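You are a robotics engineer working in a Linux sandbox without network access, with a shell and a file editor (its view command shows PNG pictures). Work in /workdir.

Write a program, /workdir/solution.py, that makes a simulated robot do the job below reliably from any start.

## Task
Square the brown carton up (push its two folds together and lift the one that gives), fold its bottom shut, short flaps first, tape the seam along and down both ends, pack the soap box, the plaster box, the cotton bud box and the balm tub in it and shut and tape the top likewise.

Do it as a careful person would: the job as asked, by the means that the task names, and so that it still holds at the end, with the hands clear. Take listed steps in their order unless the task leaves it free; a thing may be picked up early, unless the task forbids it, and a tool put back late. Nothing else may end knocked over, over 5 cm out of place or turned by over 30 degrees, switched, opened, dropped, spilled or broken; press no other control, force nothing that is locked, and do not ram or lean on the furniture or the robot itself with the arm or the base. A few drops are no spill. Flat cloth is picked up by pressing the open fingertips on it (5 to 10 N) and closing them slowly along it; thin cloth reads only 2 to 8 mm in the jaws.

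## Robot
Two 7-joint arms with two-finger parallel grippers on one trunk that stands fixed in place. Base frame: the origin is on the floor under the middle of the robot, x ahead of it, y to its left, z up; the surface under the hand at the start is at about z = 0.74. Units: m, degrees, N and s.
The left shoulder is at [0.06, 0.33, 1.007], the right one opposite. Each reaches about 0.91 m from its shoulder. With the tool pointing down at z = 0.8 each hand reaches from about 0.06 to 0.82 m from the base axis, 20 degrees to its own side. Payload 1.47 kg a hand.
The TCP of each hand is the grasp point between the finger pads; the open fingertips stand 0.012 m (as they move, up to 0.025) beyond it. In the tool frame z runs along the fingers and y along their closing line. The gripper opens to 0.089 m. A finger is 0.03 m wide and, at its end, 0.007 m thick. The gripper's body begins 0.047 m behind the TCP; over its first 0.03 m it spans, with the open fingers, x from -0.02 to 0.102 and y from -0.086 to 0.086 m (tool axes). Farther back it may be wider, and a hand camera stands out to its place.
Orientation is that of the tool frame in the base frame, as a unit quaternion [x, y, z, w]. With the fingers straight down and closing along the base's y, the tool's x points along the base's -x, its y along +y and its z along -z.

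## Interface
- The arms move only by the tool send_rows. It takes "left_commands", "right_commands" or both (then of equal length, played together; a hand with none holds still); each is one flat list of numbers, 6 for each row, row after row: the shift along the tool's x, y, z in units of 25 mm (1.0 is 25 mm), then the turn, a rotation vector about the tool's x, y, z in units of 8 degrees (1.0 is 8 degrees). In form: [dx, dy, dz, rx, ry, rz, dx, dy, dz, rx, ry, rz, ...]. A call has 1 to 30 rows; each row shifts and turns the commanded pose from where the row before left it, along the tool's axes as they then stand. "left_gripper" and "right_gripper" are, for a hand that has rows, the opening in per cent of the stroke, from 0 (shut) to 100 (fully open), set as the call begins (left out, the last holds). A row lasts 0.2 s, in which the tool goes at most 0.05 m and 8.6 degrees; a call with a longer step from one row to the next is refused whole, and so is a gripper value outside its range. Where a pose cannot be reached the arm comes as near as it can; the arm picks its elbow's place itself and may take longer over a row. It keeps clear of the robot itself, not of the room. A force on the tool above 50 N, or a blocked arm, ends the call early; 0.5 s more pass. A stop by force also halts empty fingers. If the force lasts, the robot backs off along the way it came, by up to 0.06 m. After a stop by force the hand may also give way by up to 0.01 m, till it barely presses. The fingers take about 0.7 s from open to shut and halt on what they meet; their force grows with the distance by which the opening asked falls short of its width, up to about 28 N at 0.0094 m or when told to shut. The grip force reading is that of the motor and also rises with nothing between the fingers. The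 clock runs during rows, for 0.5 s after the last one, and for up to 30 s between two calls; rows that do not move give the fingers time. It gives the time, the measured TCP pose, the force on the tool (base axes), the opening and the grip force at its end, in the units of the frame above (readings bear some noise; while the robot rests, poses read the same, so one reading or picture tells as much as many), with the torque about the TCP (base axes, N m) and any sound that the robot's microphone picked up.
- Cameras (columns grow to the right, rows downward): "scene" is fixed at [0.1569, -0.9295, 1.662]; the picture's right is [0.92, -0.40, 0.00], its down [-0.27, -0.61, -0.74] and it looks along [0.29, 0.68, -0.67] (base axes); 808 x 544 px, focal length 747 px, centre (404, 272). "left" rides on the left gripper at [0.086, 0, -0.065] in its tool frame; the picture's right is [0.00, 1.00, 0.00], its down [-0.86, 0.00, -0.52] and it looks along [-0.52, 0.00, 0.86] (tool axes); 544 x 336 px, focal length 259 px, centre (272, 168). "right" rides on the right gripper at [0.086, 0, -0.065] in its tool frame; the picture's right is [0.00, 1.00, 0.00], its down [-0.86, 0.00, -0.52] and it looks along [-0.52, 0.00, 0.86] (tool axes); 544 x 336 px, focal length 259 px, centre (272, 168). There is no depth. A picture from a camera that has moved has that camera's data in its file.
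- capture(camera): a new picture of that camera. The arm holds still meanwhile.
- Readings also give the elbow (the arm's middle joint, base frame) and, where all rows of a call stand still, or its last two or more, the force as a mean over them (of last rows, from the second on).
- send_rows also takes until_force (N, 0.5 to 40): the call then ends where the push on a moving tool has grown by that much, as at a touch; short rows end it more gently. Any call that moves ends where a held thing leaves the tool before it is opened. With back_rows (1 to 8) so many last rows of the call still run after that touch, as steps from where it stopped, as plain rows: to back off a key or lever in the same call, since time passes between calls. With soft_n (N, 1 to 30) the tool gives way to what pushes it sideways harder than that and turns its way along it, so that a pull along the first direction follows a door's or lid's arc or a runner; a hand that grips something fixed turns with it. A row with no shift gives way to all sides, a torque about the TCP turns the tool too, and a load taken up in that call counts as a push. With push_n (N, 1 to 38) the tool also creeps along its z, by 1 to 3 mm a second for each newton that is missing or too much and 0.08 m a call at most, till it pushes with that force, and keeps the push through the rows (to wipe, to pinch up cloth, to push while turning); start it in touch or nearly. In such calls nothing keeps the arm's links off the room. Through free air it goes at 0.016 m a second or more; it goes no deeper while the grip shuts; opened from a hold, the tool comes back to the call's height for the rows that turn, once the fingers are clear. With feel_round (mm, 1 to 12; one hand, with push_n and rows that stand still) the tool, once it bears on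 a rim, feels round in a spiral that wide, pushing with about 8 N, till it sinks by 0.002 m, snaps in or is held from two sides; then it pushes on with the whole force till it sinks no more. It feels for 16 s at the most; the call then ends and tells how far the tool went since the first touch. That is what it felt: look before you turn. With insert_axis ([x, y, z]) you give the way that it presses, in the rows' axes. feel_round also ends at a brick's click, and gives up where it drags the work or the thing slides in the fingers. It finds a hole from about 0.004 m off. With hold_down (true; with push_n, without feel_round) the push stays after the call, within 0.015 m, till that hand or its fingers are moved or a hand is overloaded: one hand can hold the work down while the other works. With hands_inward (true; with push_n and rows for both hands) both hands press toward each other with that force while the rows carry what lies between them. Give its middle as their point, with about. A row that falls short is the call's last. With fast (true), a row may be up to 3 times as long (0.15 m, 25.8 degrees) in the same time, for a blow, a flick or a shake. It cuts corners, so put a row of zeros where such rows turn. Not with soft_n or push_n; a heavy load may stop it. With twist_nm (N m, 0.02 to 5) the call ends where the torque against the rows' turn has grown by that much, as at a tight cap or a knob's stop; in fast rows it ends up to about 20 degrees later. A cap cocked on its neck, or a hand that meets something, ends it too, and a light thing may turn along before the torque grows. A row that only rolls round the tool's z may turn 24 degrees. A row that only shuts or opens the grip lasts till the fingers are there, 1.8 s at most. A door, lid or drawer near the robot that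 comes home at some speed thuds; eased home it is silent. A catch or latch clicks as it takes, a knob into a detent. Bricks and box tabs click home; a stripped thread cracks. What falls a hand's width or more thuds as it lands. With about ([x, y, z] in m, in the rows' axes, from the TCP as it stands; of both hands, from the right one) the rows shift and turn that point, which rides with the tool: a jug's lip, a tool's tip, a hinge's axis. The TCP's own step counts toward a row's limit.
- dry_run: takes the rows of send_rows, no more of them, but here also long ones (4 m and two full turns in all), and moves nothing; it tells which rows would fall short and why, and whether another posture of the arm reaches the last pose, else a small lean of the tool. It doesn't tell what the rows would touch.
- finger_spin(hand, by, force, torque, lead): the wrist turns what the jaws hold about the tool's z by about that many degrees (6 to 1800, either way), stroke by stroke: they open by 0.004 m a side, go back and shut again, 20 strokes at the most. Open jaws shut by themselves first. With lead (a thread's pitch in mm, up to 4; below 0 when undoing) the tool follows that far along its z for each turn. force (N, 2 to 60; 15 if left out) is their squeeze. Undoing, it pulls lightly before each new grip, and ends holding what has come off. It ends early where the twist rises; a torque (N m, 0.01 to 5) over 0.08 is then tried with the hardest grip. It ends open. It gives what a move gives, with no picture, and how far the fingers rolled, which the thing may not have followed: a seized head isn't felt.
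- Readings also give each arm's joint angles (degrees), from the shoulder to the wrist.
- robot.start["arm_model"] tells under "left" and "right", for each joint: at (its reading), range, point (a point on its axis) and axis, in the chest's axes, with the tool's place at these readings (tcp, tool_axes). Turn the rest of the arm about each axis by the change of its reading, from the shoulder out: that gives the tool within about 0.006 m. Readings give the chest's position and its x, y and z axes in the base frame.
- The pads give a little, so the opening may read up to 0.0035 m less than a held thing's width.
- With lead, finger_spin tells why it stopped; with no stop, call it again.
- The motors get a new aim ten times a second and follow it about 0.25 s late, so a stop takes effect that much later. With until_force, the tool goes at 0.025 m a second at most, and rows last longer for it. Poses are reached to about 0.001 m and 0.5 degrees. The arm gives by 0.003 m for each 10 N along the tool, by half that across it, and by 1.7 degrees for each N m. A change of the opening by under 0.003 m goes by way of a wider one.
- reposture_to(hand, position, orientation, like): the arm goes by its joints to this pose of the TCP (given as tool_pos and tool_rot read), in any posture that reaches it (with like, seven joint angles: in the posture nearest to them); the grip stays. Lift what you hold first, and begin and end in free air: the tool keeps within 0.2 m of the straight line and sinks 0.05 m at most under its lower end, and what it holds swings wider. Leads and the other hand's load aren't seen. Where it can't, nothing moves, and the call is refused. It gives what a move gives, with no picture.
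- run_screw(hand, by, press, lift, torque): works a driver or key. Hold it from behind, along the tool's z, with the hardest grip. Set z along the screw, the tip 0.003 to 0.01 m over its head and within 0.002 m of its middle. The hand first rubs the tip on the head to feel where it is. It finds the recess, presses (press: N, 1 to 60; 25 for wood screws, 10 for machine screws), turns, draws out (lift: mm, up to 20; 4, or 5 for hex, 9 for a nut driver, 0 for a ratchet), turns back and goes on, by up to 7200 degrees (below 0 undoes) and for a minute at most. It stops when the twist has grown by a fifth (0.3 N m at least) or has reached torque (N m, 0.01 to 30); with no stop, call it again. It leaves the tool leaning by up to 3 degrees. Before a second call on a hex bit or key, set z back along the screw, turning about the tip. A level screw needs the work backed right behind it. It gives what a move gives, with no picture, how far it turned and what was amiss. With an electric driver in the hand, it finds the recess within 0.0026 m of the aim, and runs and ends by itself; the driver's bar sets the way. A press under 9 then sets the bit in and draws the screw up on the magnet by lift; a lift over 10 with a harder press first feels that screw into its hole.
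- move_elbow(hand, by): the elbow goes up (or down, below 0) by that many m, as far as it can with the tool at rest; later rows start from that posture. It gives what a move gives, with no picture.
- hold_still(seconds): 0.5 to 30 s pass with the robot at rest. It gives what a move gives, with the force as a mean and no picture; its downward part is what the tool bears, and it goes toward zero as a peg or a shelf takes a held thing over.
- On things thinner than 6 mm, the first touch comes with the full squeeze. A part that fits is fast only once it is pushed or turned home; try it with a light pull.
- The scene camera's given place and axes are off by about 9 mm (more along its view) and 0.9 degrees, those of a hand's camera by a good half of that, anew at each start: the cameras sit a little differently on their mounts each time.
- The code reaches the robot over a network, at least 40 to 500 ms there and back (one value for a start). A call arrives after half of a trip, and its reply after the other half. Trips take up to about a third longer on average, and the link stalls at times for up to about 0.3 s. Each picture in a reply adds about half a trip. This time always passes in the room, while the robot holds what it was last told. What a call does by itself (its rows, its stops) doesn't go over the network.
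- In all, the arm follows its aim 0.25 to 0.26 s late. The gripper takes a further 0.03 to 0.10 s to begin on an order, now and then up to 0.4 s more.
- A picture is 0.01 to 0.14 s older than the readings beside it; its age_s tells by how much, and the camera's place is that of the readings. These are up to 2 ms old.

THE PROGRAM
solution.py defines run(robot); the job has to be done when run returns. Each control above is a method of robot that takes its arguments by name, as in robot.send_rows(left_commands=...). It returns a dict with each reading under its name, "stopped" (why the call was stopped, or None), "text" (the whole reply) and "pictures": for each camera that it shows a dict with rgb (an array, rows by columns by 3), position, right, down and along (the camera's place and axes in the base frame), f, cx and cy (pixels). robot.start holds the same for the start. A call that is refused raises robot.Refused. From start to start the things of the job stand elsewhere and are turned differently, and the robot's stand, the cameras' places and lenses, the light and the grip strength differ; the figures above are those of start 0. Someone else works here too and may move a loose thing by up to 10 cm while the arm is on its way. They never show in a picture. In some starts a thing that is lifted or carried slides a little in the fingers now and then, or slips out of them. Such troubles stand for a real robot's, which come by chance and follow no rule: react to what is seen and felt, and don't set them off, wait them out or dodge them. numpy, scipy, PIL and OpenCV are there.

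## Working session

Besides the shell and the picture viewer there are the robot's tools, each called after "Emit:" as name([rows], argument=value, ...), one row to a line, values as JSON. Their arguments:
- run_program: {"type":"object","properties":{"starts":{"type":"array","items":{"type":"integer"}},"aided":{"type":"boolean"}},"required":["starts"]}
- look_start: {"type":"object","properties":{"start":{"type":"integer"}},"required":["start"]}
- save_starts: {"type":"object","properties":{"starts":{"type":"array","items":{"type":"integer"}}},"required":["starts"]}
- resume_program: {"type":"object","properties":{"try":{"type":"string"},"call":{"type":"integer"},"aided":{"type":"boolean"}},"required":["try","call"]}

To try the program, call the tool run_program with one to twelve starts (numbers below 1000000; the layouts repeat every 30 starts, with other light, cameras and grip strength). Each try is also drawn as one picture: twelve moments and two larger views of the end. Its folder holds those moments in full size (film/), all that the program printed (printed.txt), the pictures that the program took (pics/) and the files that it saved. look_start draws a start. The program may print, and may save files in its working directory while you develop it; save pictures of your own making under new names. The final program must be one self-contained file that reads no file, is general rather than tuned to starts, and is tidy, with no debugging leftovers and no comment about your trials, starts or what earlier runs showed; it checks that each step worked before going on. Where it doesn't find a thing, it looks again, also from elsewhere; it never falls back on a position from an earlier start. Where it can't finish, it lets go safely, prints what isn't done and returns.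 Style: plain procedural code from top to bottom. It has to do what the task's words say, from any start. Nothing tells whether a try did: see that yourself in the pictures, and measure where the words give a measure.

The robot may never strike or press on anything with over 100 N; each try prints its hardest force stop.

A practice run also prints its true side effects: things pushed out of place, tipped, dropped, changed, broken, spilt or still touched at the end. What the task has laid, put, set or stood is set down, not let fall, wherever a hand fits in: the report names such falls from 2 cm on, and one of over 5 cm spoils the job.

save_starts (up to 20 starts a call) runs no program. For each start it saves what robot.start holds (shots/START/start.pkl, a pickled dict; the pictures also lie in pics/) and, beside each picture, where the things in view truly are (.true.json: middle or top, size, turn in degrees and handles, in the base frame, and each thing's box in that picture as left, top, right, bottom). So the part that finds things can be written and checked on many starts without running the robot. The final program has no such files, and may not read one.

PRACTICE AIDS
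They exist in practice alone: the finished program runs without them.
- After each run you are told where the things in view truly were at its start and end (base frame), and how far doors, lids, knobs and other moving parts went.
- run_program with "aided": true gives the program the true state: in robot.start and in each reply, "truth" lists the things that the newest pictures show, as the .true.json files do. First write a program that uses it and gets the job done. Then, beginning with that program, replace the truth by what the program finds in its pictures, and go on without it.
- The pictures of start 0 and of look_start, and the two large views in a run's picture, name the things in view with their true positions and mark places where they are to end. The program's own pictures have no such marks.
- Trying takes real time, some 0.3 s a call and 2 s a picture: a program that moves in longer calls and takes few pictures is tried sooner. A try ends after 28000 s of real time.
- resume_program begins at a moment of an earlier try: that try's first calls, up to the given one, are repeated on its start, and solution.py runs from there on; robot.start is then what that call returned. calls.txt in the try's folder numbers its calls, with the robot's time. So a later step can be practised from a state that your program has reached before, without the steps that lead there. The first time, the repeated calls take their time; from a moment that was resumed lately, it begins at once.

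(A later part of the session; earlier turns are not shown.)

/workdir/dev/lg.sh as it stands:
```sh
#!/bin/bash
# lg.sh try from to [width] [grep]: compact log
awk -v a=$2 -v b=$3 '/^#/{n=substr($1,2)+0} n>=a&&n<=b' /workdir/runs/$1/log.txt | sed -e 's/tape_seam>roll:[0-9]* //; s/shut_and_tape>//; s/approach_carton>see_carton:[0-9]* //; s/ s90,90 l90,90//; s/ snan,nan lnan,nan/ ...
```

Emit:
run_program(starts=[162,167,170,172,176,177], aided=true)

```text
start 162: the program ran to its end; ended at 1071 s after 509 calls; force stops 0; side effects: none; picture: runs/068_start162/film.png
truly, at the start (base frame, m): brown carton middle [0.471, -0.005, 0.742], turned -90.0 degrees; soap box middle [0.424, 0.305, 0.761], turned -90.0 degrees; brown carton inside top [0.426, -0.005, 0.818], turned -90.0 degrees; plaster box middle [0.424, 0.215, 0.759], turned -90.0 degrees; cotton bud box middle [0.546, 0.305, 0.763], turned -90.0 degrees; balm tub middle [0.546, 0.215, 0.762], turned -90.0 degrees; brown carton left bottom flap middle [0.386, 0.03, 0.748], turned to 0.0 degrees (shut 90.0, open 0.0); brown carton front bottom flap middle [0.382, -0.005, 0.742], turned to 0.0 degrees (shut 90.0, open 0.0); brown carton left wall middle [0.471, 0.03, 0.748], turned to 2.0 degrees (shut 90.0, open 0.0); brown carton back bottom flap middle [0.382, -0.155, 0.751], turned to 0.0 degrees (shut 90.0, open 0.0); brown carton back wall middle [0.471, -0.155, 0.751], turned to 178.0 degrees (shut 90.0, open 0.0); brown carton right bottom flap middle [0.386, -0.19, 0.744], turned to -0.0 degrees (shut 90.0, open 0.0); brown carton left top flap middle [0.556, 0.03, 0.748], turned to 0.0 degrees (shut 90.0, open 0.0); brown carton right wall middle [0.471, -0.19,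 0.744], turned to 2.0 degrees (shut 90.0, open 0.0); goods board middle [0.486, 0.26, 0.744], turned -90.0 degrees; brown carton front top flap middle [0.56, -0.005, 0.742], turned to 0.0 degrees (shut 90.0, open 0.0)
truly, at the end (base frame, m): brown carton middle [0.481, -0.088, 0.792], turned -92.0 degrees; brown carton left top flap middle [0.406, -0.013, 0.839], turned to 90.0 degrees (shut 90.0, open 0.0); brown carton right top flap middle [0.402, -0.16, 0.839], turned to 90.0 degrees (shut 90.0, open 0.0); brown carton right wall middle [0.401, -0.198, 0.792], turned to 89.9 degrees (shut 90.0, open 0.0); brown carton left wall middle [0.407, 0.026, 0.792], turned to 89.9 degrees (shut 90.0, open 0.0); brown carton back top flap middle [0.365, -0.085, 0.843], turned to 90.3 degrees (shut 90.0, open 0.0); brown carton front top flap middle [0.443, -0.087, 0.843], turned to 90.3 degrees (shut 90.0, open 0.0); goods board middle [0.486, 0.26, 0.744], turned -90.0 degrees; brown carton back wall middle [0.327, -0.084, 0.792], turned to 90.1 degrees (shut 90.0, open 0.0); red tape gun middle [0.6, -0.424, 0.769], turned 17.0 degrees
truly, parts that move: brown carton left bottom flap turns from 90 (shut) to 0 (open) degrees: 0 at the start, 0 to 141.6 on the way, 89.7 at the end; brown carton front bottom flap turns from 90 (shut) to 0 (open) degrees: 0 at the start, 0 to 90.3 on the way, 90 at the end; brown carton left wall turns from 90 (shut) to 0 (open) degrees: 2 at the start, 2 to 135 on the way, 89.9 at the end; brown carton back bottom flap turns from 90 (shut) to 0 (open) degrees: 0 at the start, 0 to 90.3 on the way, 90 at the end; brown carton back wall turns from 90 (shut) to 0 (open) degrees: 178 at the start, 45 to 178 on the way, 90.1 at the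 end; brown carton right bottom flap turns from 90 (shut) to 0 (open) degrees: -0 at the start, -0 to 142.6 on the way, 89.7 at the end; brown carton left top flap turns from 90 (shut) to 0 (open) degrees: 0 at the start, 0 to 136.8 on the way, 90 at the end; brown carton right wall turns from 90 (shut) to 0 (open) degrees: 2 at the start, 2 to 135 on the way, 89.9 at the end
calls 509

start 167: the program ran to its end; ended at 1072 s after 508 calls; force stops 0; side effects: none; picture: runs/068_start167/film.png
truly, at the start (base frame, m): brown carton middle [0.471, 0.045, 0.742], turned -90.0 degrees; soap box middle [0.424, 0.355, 0.761], turned -90.0 degrees; brown carton inside top [0.426, 0.045, 0.818], turned -90.0 degrees; plaster box middle [0.424, 0.265, 0.759], turned -90.0 degrees; cotton bud box middle [0.546, 0.355, 0.763], turned -90.0 degrees; balm tub middle [0.546, 0.265, 0.762], turned -90.0 degrees; brown carton back wall middle [0.471, -0.105, 0.751], turned to 178.0 degrees (shut 90.0, open 0.0); brown carton back bottom flap middle [0.382, -0.105, 0.751], turned to 0.0 degrees (shut 90.0, open 0.0); brown carton back top flap middle [0.56, -0.105, 0.751], turned to 0.0 degrees (shut 90.0, open 0.0); brown carton left wall middle [0.471, 0.08, 0.748], turned to 2.0 degrees (shut 90.0, open 0.0); brown carton front bottom flap middle [0.382, 0.045, 0.742], turned to 0.0 degrees (shut 90.0, open 0.0); brown carton front top flap middle [0.56, 0.045, 0.742], turned to 0.0 degrees (shut 90.0, open 0.0); brown carton left bottom flap middle [0.386, 0.08, 0.748], turned to 0.0 degrees (shut 90.0, open 0.0); brown carton left top flap middle [0.556, 0.08, 0.748], turned to 0.0 degrees (shut 90.0, open 0.0); goods board middle [0.486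, 0.31, 0.744], turned -90.0 degrees; red tape gun middle [0.547, -0.346, 0.769], turned 3.0 degrees
truly, at the end (base frame, m): brown carton middle [0.497, -0.089, 0.792], turned -91.0 degrees; brown carton right top flap middle [0.419, -0.162, 0.839], turned to 90.0 degrees (shut 90.0, open 0.0); brown carton left top flap middle [0.422, -0.015, 0.839], turned to 90.0 degrees (shut 90.0, open 0.0); brown carton right wall middle [0.419, -0.2, 0.792], turned to 89.9 degrees (shut 90.0, open 0.0); brown carton left wall middle [0.422, 0.024, 0.792], turned to 89.9 degrees (shut 90.0, open 0.0); red tape gun middle [0.542, -0.348, 0.769], turned 2.0 degrees; brown carton back top flap middle [0.382, -0.088, 0.843], turned to 90.3 degrees (shut 90.0, open 0.0); brown carton front top flap middle [0.459, -0.089, 0.843], turned to 90.3 degrees (shut 90.0, open 0.0); goods board middle [0.486, 0.31, 0.744], turned -90.0 degrees; brown carton back wall middle [0.344, -0.087, 0.792], turned to 90.1 degrees (shut 90.0, open 0.0)
truly, parts that move: brown carton back wall turns from 90 (shut) to 0 (open) degrees: 178 at the start, 45 to 178 on the way, 90.1 at the end; brown carton back bottom flap turns from 90 (shut) to 0 (open) degrees: 0 at the start, 0 to 90.3 on the way, 90 at the end; brown carton back top flap turns from 90 (shut) to 0 (open) degrees: 0 at the start, -3.1 to 90.3 on the way, 90.3 at the end; brown carton left wall turns from 90 (shut) to 0 (open) degrees: 2 at the start, 2 to 135 on the way, 89.9 at the end; brown carton front bottom flap turns from 90 (shut) to 0 (open) degrees: 0 at the start, 0 to 90.3 on the way, 90 at the end; brown carton front top flap turns from 90 (shut) to 0 (open) degrees: 0 at the start, -2.9 to 90.3 on the way, 90.3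 at the end; brown carton left bottom flap turns from 90 (shut) to 0 (open) degrees: 0 at the start, 0 to 141.6 on the way, 89.7 at the end; brown carton left top flap turns from 90 (shut) to 0 (open) degrees: 0 at the start, 0 to 138.1 on the way, 90 at the end
calls 508

start 170: the program ran to its end; ended at 815 s after 348 calls; force stops 0; side effects: none; picture: runs/068_start170/film.png
truly, at the start (base frame, m): brown carton middle [0.571, -0.055, 0.742], turned -90.0 degrees; soap box middle [0.581, 0.265, 0.761], turned 3.0 degrees; brown carton inside top [0.526, -0.055, 0.818], turned -90.0 degrees; plaster box middle [0.671, 0.27, 0.759], turned 3.0 degrees; cotton bud box middle [0.574, 0.387, 0.763], turned 3.0 degrees; balm tub middle [0.664, 0.392, 0.762], turned 3.0 degrees; brown carton back bottom flap middle [0.482, -0.205, 0.751], turned to 0.0 degrees (shut 90.0, open 0.0); brown carton front bottom flap middle [0.482, -0.055, 0.742], turned to 0.0 degrees (shut 90.0, open 0.0); brown carton left bottom flap middle [0.486, -0.02, 0.748], turned to 0.0 degrees (shut 90.0, open 0.0); brown carton back wall middle [0.571, -0.205, 0.751], turned to 178.0 degrees (shut 90.0, open 0.0); brown carton left wall middle [0.571, -0.02, 0.748], turned to 2.0 degrees (shut 90.0, open 0.0); brown carton back top flap middle [0.66, -0.205, 0.751], turned to 0.0 degrees (shut 90.0, open 0.0); brown carton front top flap middle [0.66, -0.055, 0.742], turned to 0.0 degrees (shut 90.0, open 0.0); brown carton left top flap middle [0.656, -0.02, 0.748], turned to 0.0 degrees (shut 90.0, open 0.0); goods board middle [0.622, 0.33, 0.744], turned 3.0 degrees
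truly, at the end (base frame, m): brown carton middle [0.563, -0.082, 0.792], turned -90.0 degrees; soap box middle [0.535, -0.141, 0.762], turned 179.0 degrees; brown carton inside top [0.487, -0.082, 0.748], turned -90.0 degrees; plaster box middle [0.462, -0.142, 0.76], turned 177.0 degrees; cotton bud box middle [0.615, 0.323, 0.763], turned 1.0 degrees; balm tub middle [0.664, 0.392, 0.762], turned 3.0 degrees; brown carton right top flap middle [0.487, -0.197, 0.877], turned to 0.0 degrees (shut 90.0, open 0.0); goods board middle [0.622, 0.33, 0.744], turned 3.0 degrees; brown carton right wall middle [0.487, -0.197, 0.792], turned to 87.5 degrees (shut 90.0, open 0.0); red tape gun middle [0.577, -0.47, 0.769], turned 6.0 degrees; brown carton back top flap middle [0.409, -0.089, 0.881], turned to -1.5 degrees (shut 90.0, open 0.0); brown carton front top flap middle [0.564, -0.082, 0.881], turned to -1.1 degrees (shut 90.0, open 0.0); brown carton left top flap middle [0.486, 0.026, 0.877], turned to -0.0 degrees (shut 90.0, open 0.0); brown carton back wall middle [0.41, -0.089, 0.792], turned to 92.5 degrees (shut 90.0, open 0.0); brown carton left wall middle [0.486, 0.026, 0.792], turned to 87.5 degrees (shut 90.0, open 0.0); brown carton back bottom flap middle [0.448, -0.089, 0.742], turned to 90.1 degrees (shut 90.0, open 0.0)
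truly, parts that move: brown carton back bottom flap turns from 90 (shut) to 0 (open) degrees: 0 at the start, 0 to 90.3 on the way, 90.1 at the end; brown carton front bottom flap turns from 90 (shut) to 0 (open) degrees: 0 at the start, 0 to 90.3 on the way, 90.2 at the end; brown carton left bottom flap turns from 90 (shut) to 0 (open) degrees: 0 at the start, 0 to 142.4 on the way, 89.9 at the end; brown carton back wall turns from 90 (shut) to 0 (open) degrees: 178 at the start, 45 to 178 on the way, 92.5 at the end; brown carton left wall turns from 90 (shut) to 0 (open) degrees: 2 at the start, 2 to 135 on the way, 87.5 at the end; brown carton back top flap turns from 90 (shut) to 0 (open) degrees: 0 at the start, -4.3 to 6.1 on the way, -1.5 at the end; brown carton front top flap turns from 90 (shut) to 0 (open) degrees: 0 at the start, -2.7 to 1.6 on the way, -1.1 at the end; brown carton left top flap turns from 90 (shut) to 0 (open) degrees: 0 at the start, 0 to 0 on the way, -0 at the end
#280 Trouble: a thing slipped out of the left hand
#337 Trouble: a pose is out of reach
#340 Trouble: a pose is out of reach
#343 Trouble: a pose is out of reach
#344 Trouble: a pose is out of reach
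#345 Trouble: a pose is out of reach
#346 Trouble: a pose is out of reach
#347 Trouble: a pose is out of reach
#347 Not done: pack the cotton bud box, pack the balm tub, fold the top's short flaps, shut and tape the top
calls 348

start 172: the program ran to its end; ended at 1013 s after 508 calls; force stops 0; side effects: none; picture: runs/068_start172/film.png
truly, at the start (base frame, m): brown carton middle [0.571, 0.045, 0.742], turned -90.0 degrees; soap box middle [0.524, 0.355, 0.761], turned -90.0 degrees; brown carton inside top [0.526, 0.045, 0.818], turned -90.0 degrees; plaster box middle [0.524, 0.265, 0.759], turned -90.0 degrees; cotton bud box middle [0.646, 0.355, 0.763], turned -90.0 degrees; balm tub middle [0.646, 0.265, 0.762], turned -90.0 degrees; brown carton back bottom flap middle [0.482, -0.105, 0.751], turned to 0.0 degrees (shut 90.0, open 0.0); brown carton front bottom flap middle [0.482, 0.045, 0.742], turned to 0.0 degrees (shut 90.0, open 0.0); brown carton left bottom flap middle [0.486, 0.08, 0.748], turned to 0.0 degrees (shut 90.0, open 0.0); brown carton back wall middle [0.571, -0.105, 0.751], turned to 178.0 degrees (shut 90.0, open 0.0); goods board middle [0.586, 0.31, 0.744], turned -90.0 degrees; brown carton left wall middle [0.571, 0.08, 0.748], turned to 2.0 degrees (shut 90.0, open 0.0); brown carton back top flap middle [0.66, -0.105, 0.751], turned to 0.0 degrees (shut 90.0, open 0.0); brown carton front top flap middle [0.66, 0.045, 0.742], turned to 0.0 degrees (shut 90.0, open 0.0); brown carton left top flap middle [0.656, 0.08, 0.748], turned to 0.0 degrees (shut 90.0, open 0.0)
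truly, at the end (base frame, m): brown carton middle [0.561, -0.089, 0.792], turned -90.0 degrees; brown carton right top flap middle [0.484, -0.163, 0.839], turned to 90.0 degrees (shut 90.0, open 0.0); brown carton left top flap middle [0.485, -0.016, 0.839], turned to 90.0 degrees (shut 90.0, open 0.0); brown carton right wall middle [0.484, -0.202, 0.792], turned to 89.7 degrees (shut 90.0, open 0.0); brown carton left wall middle [0.485, 0.022, 0.792], turned to 89.7 degrees (shut 90.0, open 0.0); brown carton back top flap middle [0.446, -0.09, 0.843], turned to 90.3 degrees (shut 90.0, open 0.0); brown carton front top flap middle [0.523, -0.089, 0.843], turned to 90.3 degrees (shut 90.0, open 0.0); brown carton back wall middle [0.408, -0.09, 0.792], turned to 90.3 degrees (shut 90.0, open 0.0); goods board middle [0.586, 0.31, 0.744], turned -90.0 degrees; red tape gun middle [0.689, -0.357, 0.769], turned 5.0 degrees; leaflet middle [0.852, -0.021, 0.873], turned -89.0 degrees
truly, parts that move: brown carton back bottom flap turns from 90 (shut) to 0 (open) degrees: 0 at the start, 0 to 90.3 on the way, 90 at the end; brown carton front bottom flap turns from 90 (shut) to 0 (open) degrees: 0 at the start, 0 to 90.3 on the way, 90 at the end; brown carton left bottom flap turns from 90 (shut) to 0 (open) degrees: 0 at the start, 0 to 141.5 on the way, 89.7 at the end; brown carton back wall turns from 90 (shut) to 0 (open) degrees: 178 at the start, 45 to 178 on the way, 90.3 at the end; brown carton left wall turns from 90 (shut) to 0 (open) degrees: 2 at the start, 2 to 135 on the way, 89.7 at the end; brown carton back top flap turns from 90 (shut) to 0 (open) degrees: 0 at the start, -2.8 to 90.3 on the way, 90.3 at the end; brown carton front top flap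 turns from 90 (shut) to 0 (open) degrees: 0 at the start, -3.3 to 90.3 on the way, 90.3 at the end; brown carton left top flap turns from 90 (shut) to 0 (open) degrees: 0 at the start, 0 to 138.6 on the way, 90 at the end
calls 508

start 176: the program ran to its end; ended at 1012 s after 509 calls; force stops 0; side effects: none; picture: runs/068_start176/film.png
truly, at the start (base frame, m): brown carton middle [0.371, -0.055, 0.742], turned -90.0 degrees; soap box middle [0.322, 0.386, 0.761], turned -98.0 degrees; brown carton inside top [0.326, -0.055, 0.818], turned -90.0 degrees; plaster box middle [0.309, 0.297, 0.759], turned -98.0 degrees; cotton bud box middle [0.442, 0.369, 0.763], turned -98.0 degrees; balm tub middle [0.429, 0.28, 0.762], turned -98.0 degrees; brown carton front top flap middle [0.46, -0.055, 0.742], turned to 0.0 degrees (shut 90.0, open 0.0); brown carton left top flap middle [0.456, -0.02, 0.748], turned to 0.0 degrees (shut 90.0, open 0.0); brown carton left wall middle [0.371, -0.02, 0.748], turned to 2.0 degrees (shut 90.0, open 0.0); brown carton back top flap middle [0.46, -0.205, 0.751], turned to 0.0 degrees (shut 90.0, open 0.0); brown carton back wall middle [0.371, -0.205, 0.751], turned to 178.0 degrees (shut 90.0, open 0.0); goods board middle [0.376, 0.333, 0.744], turned -98.0 degrees; brown carton right top flap middle [0.456, -0.24, 0.744], turned to -0.0 degrees (shut 90.0, open 0.0); brown carton left bottom flap middle [0.286, -0.02, 0.748], turned to 0.0 degrees (shut 90.0, open 0.0); brown carton right wall middle [0.371, -0.24, 0.744], turned to 2.0 degrees (shut 90.0, open 0.0); brown carton front bottom flap middle [0.282, -0.055, 0.742], turned to 0.0 degrees (shut 90.0, open 0.0)
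truly, at the end (base frame, m): brown carton middle [0.495, -0.087, 0.792], turned -91.0 degrees; brown carton right top flap middle [0.417, -0.161, 0.839], turned to 90.0 degrees (shut 90.0, open 0.0); brown carton left top flap middle [0.419, -0.013, 0.839], turned to 90.0 degrees (shut 90.0, open 0.0); brown carton right wall middle [0.417, -0.199, 0.792], turned to 89.7 degrees (shut 90.0, open 0.0); brown carton left wall middle [0.419, 0.025, 0.792], turned to 89.7 degrees (shut 90.0, open 0.0); red tape gun middle [0.423, -0.472, 0.769], turned 1.0 degrees; brown carton back top flap middle [0.379, -0.087, 0.843], turned to 90.3 degrees (shut 90.0, open 0.0); brown carton front top flap middle [0.457, -0.087, 0.843], turned to 90.3 degrees (shut 90.0, open 0.0); brown carton back wall middle [0.341, -0.087, 0.792], turned to 90.3 degrees (shut 90.0, open 0.0); goods board middle [0.376, 0.333, 0.744], turned -98.0 degrees; leaflet middle [0.72, -0.122, 0.873], turned -89.0 degrees
truly, parts that move: brown carton front top flap turns from 90 (shut) to 0 (open) degrees: 0 at the start, -3 to 90.3 on the way, 90.3 at the end; brown carton left top flap turns from 90 (shut) to 0 (open) degrees: 0 at the start, 0 to 138.5 on the way, 90 at the end; brown carton left wall turns from 90 (shut) to 0 (open) degrees: 2 at the start, 2 to 135 on the way, 89.7 at the end; brown carton back top flap turns from 90 (shut) to 0 (open) degrees: 0 at the start, -3.8 to 90.3 on the way, 90.3 at the end; brown carton back wall turns from 90 (shut) to 0 (open) degrees: 178 at the start, 45 to 178 on the way, 90.3 at the end; brown carton right top flap turns from 90 (shut) to 0 (open) degrees: -0 at the start, -0 to 136.6 on the way, 90 at the end; brown carton left bottom flap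 turns from 90 (shut) to 0 (open) degrees: 0 at the start, 0 to 141.3 on the way, 89.7 at the end; brown carton right wall turns from 90 (shut) to 0 (open) degrees: 2 at the start, 2 to 135 on the way, 89.7 at the end
calls 509

start 177: the program ran to its end; ended at 1148 s after 529 calls; force stops 0; side effects: none; picture: runs/068_start177/film.png
truly, at the start (base frame, m): brown carton middle [0.421, -0.005, 0.742], turned -90.0 degrees; soap box middle [0.482, 0.336, 0.761], turned 69.0 degrees; brown carton inside top [0.376, -0.005, 0.818], turned -90.0 degrees; plaster box middle [0.514, 0.42, 0.759], turned 69.0 degrees; cotton bud box middle [0.368, 0.379, 0.763], turned 69.0 degrees; balm tub middle [0.401, 0.463, 0.762], turned 69.0 degrees; brown carton left wall middle [0.421, 0.03, 0.748], turned to 2.0 degrees (shut 90.0, open 0.0); brown carton left top flap middle [0.506, 0.03, 0.748], turned to 0.0 degrees (shut 90.0, open 0.0); brown carton front top flap middle [0.51, -0.005, 0.742], turned to 0.0 degrees (shut 90.0, open 0.0); brown carton left bottom flap middle [0.336, 0.03, 0.748], turned to 0.0 degrees (shut 90.0, open 0.0); brown carton front bottom flap middle [0.332, -0.005, 0.742], turned to 0.0 degrees (shut 90.0, open 0.0); brown carton back wall middle [0.421, -0.155, 0.751], turned to 178.0 degrees (shut 90.0, open 0.0); brown carton back top flap middle [0.51, -0.155, 0.751], turned to 0.0 degrees (shut 90.0, open 0.0); goods board middle [0.44, 0.4, 0.744], turned 69.0 degrees; brown carton back bottom flap middle [0.332, -0.155, 0.751], turned to 0.0 degrees (shut 90.0, open 0.0); brown carton right wall middle [0.421, -0.19, 0.744], turned to 2.0 degrees (shut 90.0, open 0.0)
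truly, at the end (base frame, m): brown carton middle [0.487, -0.089, 0.792], turned -90.0 degrees; brown carton right top flap middle [0.41, -0.163, 0.839], turned to 90.0 degrees (shut 90.0, open 0.0); brown carton left top flap middle [0.41, -0.015, 0.839], turned to 90.0 degrees (shut 90.0, open 0.0); brown carton right wall middle [0.41, -0.201, 0.792], turned to 89.9 degrees (shut 90.0, open 0.0); brown carton left wall middle [0.41, 0.023, 0.792], turned to 89.9 degrees (shut 90.0, open 0.0); red tape gun middle [0.468, -0.389, 0.769], turned 0.0 degrees; brown carton back top flap middle [0.371, -0.089, 0.843], turned to 90.3 degrees (shut 90.0, open 0.0); brown carton front top flap middle [0.448, -0.089, 0.843], turned to 90.3 degrees (shut 90.0, open 0.0); brown carton back wall middle [0.333, -0.089, 0.792], turned to 90.1 degrees (shut 90.0, open 0.0); goods board middle [0.44, 0.4, 0.744], turned 69.0 degrees
truly, parts that move: brown carton left wall turns from 90 (shut) to 0 (open) degrees: 2 at the start, 2 to 135 on the way, 89.9 at the end; brown carton left top flap turns from 90 (shut) to 0 (open) degrees: 0 at the start, 0 to 137.7 on the way, 90 at the end; brown carton front top flap turns from 90 (shut) to 0 (open) degrees: 0 at the start, -2.1 to 90.3 on the way, 90.3 at the end; brown carton left bottom flap turns from 90 (shut) to 0 (open) degrees: 0 at the start, 0 to 140 on the way, 89.7 at the end; brown carton front bottom flap turns from 90 (shut) to 0 (open) degrees: 0 at the start, 0 to 90.3 on the way, 90 at the end; brown carton back wall turns from 90 (shut) to 0 (open) degrees: 178 at the start, 45 to 178 on the way, 90.1 at the end; brown carton back top flap turns from 90 (shut) to 0 (open) degrees: 0 at the start, -3.9 to 90.3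 on the way, 90.3 at the end; brown carton back bottom flap turns from 90 (shut) to 0 (open) degrees: 0 at the start, 0 to 90.3 on the way, 90 at the end
#232 Trouble: a thing slipped out of the left hand
calls 529
```

```bash
cd /workdir; bash dev/lg.sh 068_start170 270 350 260; wc -l src/*.py
```

```text
#270 look_down>swing:278 t659 L[624,285,1057] F[1,0,1] w0 q9,6,-4,98,-1,62,5 B[490,-87,792] y-1 W88 up snan,0 l0,0
#271 look_down>grip:262 t662 L[624,285,1057] F[0,0,0] w89
#272 find_good>look_down:659 PIC left =good_i [672,270,760] y3 up0,0,10 q39
#273 put_in>take_good:1176 t666 L[671,265,896] F[1,0,0] w72 B[490,-87,792] y-1 W88 up s0,0 l0,0
#274 put_in>take_good:1177 t667 L[671,263,849] F[0,0,0] w72
#275 put_in>take_good:1178 PIC left =good_i [668,268,761] y3 up0,0,10 q77
#276 put_in>take_good:1181 t670 L[668,261,817] F[1,0,0] w72
#277 put_in>take_good:1181 t672 L[668,262,778] F[1,0,0] w72
#278 take_good>grip:262 t675 L[668,262,778] F[1,0,1] w49 pla[668,271,759] y2 t0
#279 put_in>take_good:1198 t676 L[667,260,858] F[1,0,0] w49 pla[666,269,840] y2 t0
#280 pack>put_in:1217 t679 L[629,262,980] F[1,0,0] w40 pla[636,267,759] y3 t0 <thud> !! Trouble: a thing slipped out of the left hand
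#281 let_go:1285 t680 R[480,-310,971] F[0,0,0] w60 STOP row 1 (left hand): the held thing left the tool; the comman
#282 let_go:1285 t681 L[629,262,980] F[-1,0,0] w42
#283 let_go:1285 t683 R[479,-338,992] F[0,-1,0] w60
#284 let_go:1285 t685 L[629,263,1015] F[0,0,1] w42
#285 let_go>rise:302 t686 L[629,262,1059] F[0,-1,0] w42 R[478,-338,1059] F[0,0,1] w60
#286 look_down>swing:278 t689 L[552,178,1092] F[0,0,1] w42 q16,-3,5,104,-12,67,-17
#287 look_down>swing:278 t691 L[450,115,1090] F[0,0,1] w42 q34,-26,2,132,-22,50,46
#288 look_down>grip:262 t694 L[450,114,1090] F[-1,-1,1] w88
#289 find_carton>look_down:659 PIC left
#290 look_down>swing:278 t697 R[450,-316,1060] F[0,0,0] w60 q12,-21,-20,125,19,73,-54
#291 look_down>swing:278 t699 R[451,-285,1090] F[0,0,0] w60 q9,-40,0,143,-6,46,12
#292 look_down>grip:262 t701 R[450,-285,1090] F[0,0,0] w89
#293 find_carton>look_down:659 PIC right =carton B[490,-86,792] y-1 W87 up f-1,1,0,0 q285
#294 find_stray>swing:278 t707 R[351,-420,1060] F[0,0,0] w89 q-16,-34,-1,133,0,82,-16
#295 look_twice>swing:278 t709 L[651,293,1108] F[0,0,0] w88 q15,6,-14,93,7,60,0
#296 find_stray>look_twice:1334 PIC left
#297 look_twice>swing:278 t712 L[527,293,1095] F[0,0,0] w88 q5,-30,-1,142,2,25,5
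#298 find_stray>look_twice:1334 PIC left =good_i [637,268,764] y2 up0,0,10 q64
#299 look_down>swing:278 t715 L[624,285,1056] F[0,-1,0] w88 q14,7,-10,98,0,63,4
#300 look_down>grip:262 t716 L[624,284,1057] F[1,-1,0] w88
#301 find_good>look_down:659 PIC left =good_i [637,267,760] y2 up0,0,10 q40
#302 put_in>take_good:1176 t721 L[638,262,897] F[0,-1,0] w72
#303 put_in>take_good:1177 t722 L[638,260,847] F[0,0,0] w72
#304 put_in>take_good:1178 PIC left =good_i [633,265,761] y2 up0,0,10 q78
#305 put_in>take_good:1181 t725 L[633,258,816] F[0,0,0] w72
#306 put_in>take_good:1181 t728 L[634,259,777] F[-1,1,0] w72
#307 take_good>grip:262 t730 L[634,259,778] F[0,0,3] w50
#308 put_in>take_good:1198 t732 L[633,256,859] F[-1,0,-1] w49 pla[632,265,840] y1 t0
#309 pack>put_in:1217 t734 L[593,259,980] F[0,0,0] w49 pla[593,268,961] y2 t0
#310 pack>put_in:1219 t738 L[483,115,998] F[-1,0,-1] w49 pla[474,115,979] y90 t0
#311 approach_work>approach_carton:647 t742 L[488,-136,983] F[1,-1,-1] w49 R[487,-312,972] F[0,0,0] w89 pla[487,-145,964] y178 t0
#312 PIC left
#313 PIC right =carton B[491,-85,792] y-1 W85 up f-1,3,-3,0 q166 =good_i [487,-141,967] y-9 up0,0,10 q15
#314 advance>touch:318 t748 L[468,-132,958] F[1,0,-1] w49 pla[463,-144,941] y178 t17
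#315 advance>touch:318 t752 L[465,-132,873] F[1,0,0] w49 B[490,-87,793] y-1 W88 up s0,0 l0,0 pla[460,-143,856] y178 t17
#316 advance>touch:318 t754 L[479,-131,864] F[0,0,0] w49 pla[474,-142,847] y178 t17
#317 advance>touch:318 t756 L[478,-133,843] F[0,0,-1] w49 pla[473,-143,826] y178 t17
#318 pack>put_in:1231 t757 L[470,-134,830] F[0,0,-1] w49 B[490,-87,792] y-1 W88 up snan,0 l0,-0 pla[464,-145,813] y178 t17
#319 pack>put_in:1232 t760 L[469,-131,795] F[1,0,0] w49 B[489,-87,792] y-1 W88 up snan,0 l0,-1 pla[464,-142,778] y178 t17
#320 pack>put_in:1233 t762 L[470,-132,786] F[1,1,1] w49 pla[464,-143,769] y178 t17 STOP row 5 (left hand): the force on the tool changed by as much
#321 release>grip:262 t764 L[468,-131,785] F[-1,0,-1] w56 B[486,-85,793] y0 W88 up snan,0 l0,-4 pla[463,-141,760] y178 t0
#322 pack>put_in:1235 t766 L[472,-132,831] F[1,-1,0] w58 B[487,-85,792] y0 W88 up snan,0 l-1,-2
#323 pack>put_in:1236 t768 L[489,-133,830] F[0,1,-1] w0
#324 put_in>leave_carton:1245 t770 L[490,-132,854] F[0,0,1] w0 B[487,-85,793] y0 W88 up s0,0 l-1,-2
#325 put_in>leave_carton:1246 t772 L[489,-134,983] F[0,1,0] w0 B[487,-85,792] y0 W88 up s0,0 l-1,-2
#326 approach_work>approach_carton:647 t774 L[489,-134,983] F[0,0,0] w0 R[486,-312,972] F[0,0,0] w89
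#327 PIC left
#328 PIC right =carton B[487,-83,792] y-1 W85 up f-1,1,-4,-1 q191 =good_i [464,-139,761] y-3 up0,0,10 q53
#329 look_down>rise:302 t778 L[489,-134,998] F[0,0,0] w0
#330 look_down>swing:278 t781 L[600,65,1031] F[1,-1,1] w0 q28,18,-2,86,2,68,69
#331 look_down>swing:278 t783 L[624,287,1057] F[0,0,0] w0 q11,6,-6,98,0,62,5 B[487,-85,792] y0 W88 up snan,0 l-1,-2
#332 look_down>grip:262 t786 L[624,287,1057] F[1,0,0] w88
#333 find_good>look_down:659 PIC left B[487,-85,792] y0 W88 up s0,0 l-1,-2 =good_i [576,390,764] y3 up0,0,10 q37
#334 put_in>take_good:1176 t790 L[576,397,900] F[0,0,0] w72
#335 put_in>take_good:1177 t791 L[577,395,847] F[1,0,0] w72 bud[577,382,763] y3 t0
#336 put_in>take_good:1178 PIC left bud[612,329,763] y1 t0 =good_i [612,335,764] y1 up0,0,10 q59
#337 put_in>take_good:1176 t797 L[601,348,883] F[0,0,0] w72 bud[615,323,763] y1 t0 SHORT left hand out of reach, approached as far as the arm can: row 17 (row 17: joint 7 at its end (1 is at the shoulder); short by 0.002 m and 4.0 degrees) !! Trouble: a pose i
#338 let_go:1285 t799 R[486,-339,993] F[0,0,0] w89 B[487,-86,792] y0 W88 up s0,0 l-1,-2
#339 let_go:1285 t802 L[601,345,920] F[0,0,0] w72 B[487,-85,792] y0 W88 up s0,0 l-1,-2
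#340 let_go>rise:302 t803 L[602,344,928] F[0,-1,0] w72 SHORT left hand out of reach, approached as far as the arm can: row 1 (row 1: joint 7 at its end (1 is at the shoulder); short by 0.019 m and 0.0 degrees) !! Trouble: a pose is out of reach
#341 let_go:1285 t805 R[486,-366,1014] F[-1,1,0] w89 B[487,-86,792] y0 W88 up s0,0 l-1,-2
#342 let_go:1285 t807 L[602,345,962] F[0,0,0] w72
#343 let_go>rise:302 t808 L[601,343,979] F[0,0,0] w72 SHORT left hand out of reach, approached as far as the arm can: row 2 (row 2: joint 7 at its end (1 is at the shoulder); short by 0.019 m and 0.0 degrees) !! Trouble: a pose is out of reach
#344 let_go:1285 t810 L[601,342,995] F[0,1,0] w72 SHORT left hand out of reach, approached as far as the arm can: row 3 (row 3: joint 7 at its end (1 is at the shoulder); short by 0.011 m and 1.0 degrees) !! Trouble: a pose is out of reach
#345 let_go:1285 t811 L[600,342,1004] F[1,0,0] w72 B[487,-85,792] y0 W88 up s0,0 l-1,-2 SHORT left hand out of reach, approached as far as the arm can: row 2 (row 2: joint 7 at its end (1 is at the shoulder); short by 0.008 m and 0.0 degrees) !! Trouble: a pos
#346 let_go>rise:302 t812 L[600,341,1016] F[-1,0,0] w72 R[487,-367,1036] F[0,1,0] w89 B[487,-86,792] y0 W88 up s0,0 l-1,-2 SHORT left hand out of reach, approached as far as the arm can: row 1 (row 1: joint 7 at its end (1 is at the shoulder); short by 0.017 m
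#347 let_go>rise:302 t813 L[599,342,1036] F[-1,0,1] w72 R[484,-366,1062] F[-1,0,0] w89 SHORT left hand out of reach, approached as far as the arm can: row 2 (row 2: joint 7 at its end (1 is at the shoulder); short by 0.023 m and 0.0 degrees) !! Trouble: a pose
#348 let_go>rise:302 t814 L[599,341,1041] F[0,0,0] w72 SHORT left hand out of reach, approached as far as the arm can: row 1 (row 1: joint 7 at its end (1 is at the shoulder); short by 0.019 m and 0.0 degrees)

  321 src/a_base.py
  315 src/b_see.py
   42 src/b_truth.py
  641 src/c_steps.py
  297 src/d_mend.py
 1616 total
```

```bash
cd /workdir; cat src/a_base.py
```

```text
"""Square a flat carton, shut and tape its bottom, pack four goods in it, shut and tape its top.

Lengths are in metres and angles in degrees. A pose is (position, 3 x 3 axes) of a TCP. A carton's
own level axes are u (along its length, to the left) and v (across it, away from the robot).
"""
import re
from contextlib import suppress
from itertools import product

import cv2
import numpy as np
from scipy.spatial.transform import Rotation

X, Y, Z = np.eye(3)
HANDS = ("left", "right")
SIDES = {"left": 1, "right": -1}
TABLE = 0.74

# The gripper, in tool axes.
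STROKE = 0.089
TIP = 0.0243
WRIST = 0.27
CAMERA_AT = np.array([0.086, 0.0, -0.065])
CAMERA_AXES = np.array([[0, -0.8565, -0.5163], [1, 0, 0], [0, -0.5163, 0.8565]])
# Wrist joint angles that pick an arm's posture.
CAMERA_FAR, CAMERA_OUT, CAMERA_UP, FROM_NEAR = (0, 70, 0), (20, 60, 90), (75, 55, -145), (-70, 20, 90)

# The carton: half its outer length, width and shut height, and the height of its middle by stance.
HALF_L, HALF_W, HALF_H, FLAP = 0.113, 0.0785, 0.0525, 0.075
STANCES = {"lying": 0, "bottom up": 90, "upright": -90}
MIDDLE = {"lying": 0.0785, "bottom up": 0.126, "upright": 0.0525}

# The tape gun, in its own axes: x from handle to nose, z up as it lies.
ROLLER, ROLLER_R = np.array([0.142, -0.0505, 0.0]), 0.012
GUN_HUB = np.array([0.0368, 0.0095, 0.0])
GUN_NOSE = np.array([0.152, -0.019, -0.029])
GUN_GRIP = np.array([-0.095, -0.017, -0.006])
GUN_HALF = 0.029
GUN_WEIGHT, GUN_MASS_AT = 4.0, np.array([0.035, 0.0, 0.0])

# The goods: width, length and height.
GOODS = {"soap box": (0.052, 0.082, 0.030), "plaster box": (0.050, 0.075, 0.026),
         "cotton bud box": (0.050, 0.085, 0.034), "balm tub": (0.052, 0.052, 0.033)}
TRAY_TOP, CARTON_FLOOR = TABLE + 0.006, TABLE + 0.007
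# A box is gripped off its middle, so that it reaches farther toward the carton's end wall than the hand can.
OFF_MIDDLE = 0.007

# Colours as a hue, its tolerance and the least saturation, in the plane of log(red / green) and log(blue / green).
COLOURS = {"card": (-47, 23, 0.16), "tape": (-52, 20, 0.3), "red": (0, 24, 0.3), "soap box": (-81, 11, 0.34),
           "plaster box": (0, 20, 0.3), "cotton bud box": (135, 28, 0.26), "balm tub": (-150, 28, 0.2)}

S = {}


class Trouble(Exception):
    """A step did not go as it should."""


# ---------------------------------------------------------------- geometry

def sin(a):
    return np.sin(np.radians(a))


def cos(a):
    return np.cos(np.radians(a))


def norm(v):
    return float(np.linalg.norm(v))


def unit(v):
    return np.asarray(v, float) / norm(v)


def turn(axis, angle):
    x, y, z = unit(axis)
    k = np.array([[0, -z, y], [z, 0, -x], [-y, x, 0]])
    return np.eye(3) + sin(angle) * k + (1 - cos(angle)) * k @ k


def rotvec(axes):
    return Rotation.from_matrix(axes).as_rotvec()


def tool_axes(z, x):
    z = unit(z)
    x = unit(x - z * (x @ z))
    return np.column_stack([x, np.cross(z, x), z])


def closing_along(y, z):
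    return tool_axes(y, z)[:, [1, 2, 0]]


def heading(axes):
    return float(np.degrees(np.arctan2(axes[1, 0], axes[0, 0])))


def tip_length(width):
    return float(np.interp(width, [0, 0.0127, 0.036, 0.0623, STROKE], [TIP, 0.0251, 0.0246, 0.0208, 0.0123]))


def place(point, axes, offset):
    """The pose that brings a point of the tool (offset) to a point in the room."""
    return point - axes @ np.asarray(offset, float), axes


def shifted(pose, by):
    return pose[0] + by, pose[1]


def camera_pose(target, along, distance, down):
    """The pose from which a hand's camera looks at the target, with its picture's down as given."""
    view = tool_axes(along, down)
    camera = np.column_stack([-view[:, 1], view[:, 0], view[:, 2]])
    return place(target - view[:, 2] * distance, Rotation.from_matrix(camera @ CAMERA_AXES.T).as_matrix(), CAMERA_AT)


# ---------------------------------------------------------------- arm model

def shoulder(hand):
    return np.array([0.06, 0.33 * SIDES[hand], 1.007])


def forward(hand, joints):
    """The TCP's position and axes, the Jacobian and the elbow at these joint angles."""
    model, chest = S["robot"].start["arm_model"][hand], np.array(S["robot"].start["chest position"])
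    axes, shift, points, hinges = np.eye(3), np.zeros(3), [], []
    for axis, point, rest, angle in zip(model["axis"], model["point"], model["at"], joints):
        point = chest + point
        points.append(axes @ point + shift)
        hinges.append(axes @ unit(axis))
        step = turn(axis, angle - rest)
        shift, axes = shift + axes @ (point - step @ point), axes @ step
    tcp, hinges = axes @ (chest + model["tcp"]) + shift, np.array(hinges)
    jacobian = np.vstack([np.cross(hinges, tcp - points).T, 0.3 * hinges.T])
    return tcp, Rotation.from_matrix(axes @ np.array(model["tool_axes"]).T).as_matrix(), jacobian, points[3]


def solve(hand, pose, joints):
    limits = np.array(S["robot"].start["arm_model"][hand]["range"])
    for _ in range(80):
        tcp, axes, jacobian, _ = forward(hand, joints)
        error = np.r_[pose[0] - tcp, 0.3 * rotvec(pose[1] @ axes.T)]
        if norm(error) < 2e-4:
            return joints
        step = jacobian.T @ np.linalg.solve(jacobian @ jacobian.T + 1e-4 * np.eye(6), error)
        joints = np.clip(joints + np.degrees(step * min(1, 0.3 / np.abs(step).max())), limits[:, 0] + 3, limits[:, 1] - 3)
    raise Trouble("a pose is out of the %s arm's reach" % hand)


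def posture(hand, pose, wrist):
    """Joint angles for a pose, with the wrist near the given angles and the elbow high."""
    limits = np.array(S["robot"].start["arm_model"][hand]["range"])

    def cost(q):
        return 0.02 * (((2 * q - limits.sum(1)) / (limits[:, 1] - limits[:, 0])) ** 8).sum() - forward(hand, q)[3][2]

    joints = solve(hand, pose, np.array([25, 15, 0, 120, *wrist], float))
    for _ in range(60):
        free = np.linalg.svd(forward(hand, joints)[2])[2][-1]
        slope = cost(joints + free) - cost(joints - free)
        if abs(slope) < 2e-5:
            break
        joints = solve(hand, pose, joints - free * np.clip(slope * 4000, -6, 6))
    return joints


# ---------------------------------------------------------------- moving

def reading(hand, name):
    return np.array(S["now"][hand + "_" + name], float)


def measured(hand):
    return reading(hand, "tool_pos"), Rotation.from_quat(reading(hand, "tool_rot")).as_matrix()


def between(a, b, count):
    spin = rotvec(a[1].T @ b[1])
    return [(a[0] + (b[0] - a[0]) * k, a[1] @ Rotation.from_rotvec(spin * k).as_matrix())
            for k in np.linspace(0, 1, count + 1)[1:]]


def commands(start, path):
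    rows = []
    for a, b in zip([start] + path, path):
        rows += [*(a[1].T @ (b[0] - a[0]) / 0.025), *(np.degrees(rotvec(a[1].T @ b[1])) / 8)]
    return [float(x) for x in rows]


def note(reply):
    S["now"] = reply
    for line in re.findall(r"heard:(.*)", reply["text"]):
        S["heard"] += re.findall(r"[a-z]+", line)


def play(paths, widths=None, **options):
    """Run the hands along their lists of poses. Returns False where a touch ended the move."""
    count = len(next(iter(paths.values())))
    while count:
        call = dict(options)
        before = {hand: measured(hand) for hand in HANDS}
        for hand, path in paths.items():
            call[hand + "_commands"] = commands(S[hand], path[:30])
            S[hand] = path[:30][-1]
            if widths and hand in widths:
                call[hand + "_gripper"] = float(np.clip(100 * widths[hand] / STROKE, 0, 100))
        note(S["robot"].send_rows(**call))
        stopped, short = S["now"]["stopped"], "out of reach" in S["now"]["text"]
        if stopped or short:
            for hand in HANDS:
                if hand in paths:
                    S[hand] = measured(hand)
                elif stopped and "measured one" in stopped:
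                    # A stop also takes the push off a hand that stands still.
                    note(S["robot"].send_rows(**{hand + "_commands": commands(before[hand], between(before[hand], S[hand], 2))}))
        for hand, (least, _) in list(S["holding"].items()):
            if reading(hand, "width") < least:
                del S["holding"][hand]
                raise Trouble("a thing slipped out of the %s hand" % hand)
        if short:
            raise Trouble("a pose is out of reach")
        if stopped and "as was asked" in stopped:
            return False
        if stopped and "left the tool" not in stopped:
            raise Trouble("the arm met something")
        if stopped:
            # Fingers that merely lift off a surface stop the call too: go on from where the hands are.
            row = int(re.search(r"row (\d+)", stopped).group(1)) - 1
            paths = {hand: between(S[hand], path[min(row, count - 1)], 3) + path[row + 1:] for hand, path in paths.items()}
        else:
            paths = {hand: path[30:] for hand, path in paths.items()}
        count = len(next(iter(paths.values())))
    return True


def go(targets, step=0.04, spin=8.0, rows=1, widths=None, **options):
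    """Move the hands straight to their poses, by at most step and spin a row."""
    for hand, (position, axes) in targets.items():
        rows = max(rows, norm(position - S[hand][0]) / step, np.degrees(norm(rotvec(S[hand][1].T @ axes))) / spin)
    return play({hand: between(S[hand], pose, int(np.ceil(rows))) for hand, pose in targets.items()}, widths, **options)


def sweep(poses_at, values, widths=None, **options):
    """Move through poses_at(value), one row for each value."""
    stations = [poses_at(value) for value in values]
    return play({hand: [poses[hand] for poses in stations] for hand in stations[0]}, widths, **options)


def span(a, b, step):
    return np.linspace(a, b, int(abs(b - a) / step) + 2)[1:]


def shift(hand, by, **options):
    return go({hand: shifted(S[hand], by)}, **options)


def grip(hand, width):
    go({hand: S[hand]}, rows=4, widths={hand: width})


def wait(seconds):
    note(S["robot"].hold_still(seconds=seconds))


def swing(hand, pose, wrist):
    """Take an empty hand through free air to a pose, in the posture that the wrist angles pick."""
    start, goal = reading(hand, "joint angles"), posture(hand, pose, wrist)
    lowest = min(S[hand][0][2], pose[0][2])
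    for k in np.linspace(0, 1, int(np.abs(goal - start).max() / 70) + 2)[1:]:
        joints = start + (goal - start) * k
        position, axes = pose if k == 1 else forward(hand, joints)[:2]
        position = np.maximum(position, [-1, -1, lowest])
        joints = solve(hand, (position, axes), joints)
        note(S["robot"].reposture_to(hand=hand, position=position.tolist(), like=joints.tolist(),
                                     orientation=Rotation.from_matrix(axes).as_quat().tolist()))
        if S["now"]["stopped"]:
            S[hand] = measured(hand)
            raise Trouble("the arm met something")
        S[hand] = (position, axes)


def off_shelf(pose):
    """A pose drawn back till the wrist can rise past the edge of the shelf."""
    ahead, aside, _ = pose[0] - WRIST * pose[1][:, 2] - S["shelf"]
    return shifted(pose, -X * (ahead + 0.07)) if ahead > -0.07 and aside < 0.07 else pose


def rise(hands=HANDS, height=1.0):
    """Lift the hands to a height where they clear all things on the table, and draw in one that would get out of reach."""
    low = {}
    for hand in [hand for hand in hands if S[hand][0][2] < height - 0.005]:
        if off_shelf(S[hand]) is not S[hand]:
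            go({hand: off_shelf(S[hand])}, step=0.02)
        position, axes = shifted(S[hand], Z * (height - S[hand][0][2]))
        arm = position - WRIST * axes[:, 2] - shoulder(hand)
        low[hand] = (position - unit(arm * [1, 1, 0]) * 1.2 * max(0, norm(arm) - 0.69), axes)
    if low:
        go(low, step=0.03)


def release(hand, width):
    del S["holding"][hand]
    grip(hand, width)


def advance(hand, pose, move=go, **options):
    """Move into a narrow place, and keep the way back out of it."""
    S["way out"][hand].append(S[hand])
    move({hand: pose}, **options)


def touch(targets, force=8, **options):
    """Move where nothing should be in the way, and stop where something is."""
    if not go(targets, until_force=force, **options):
        raise Trouble("a hand met something on its way")
```

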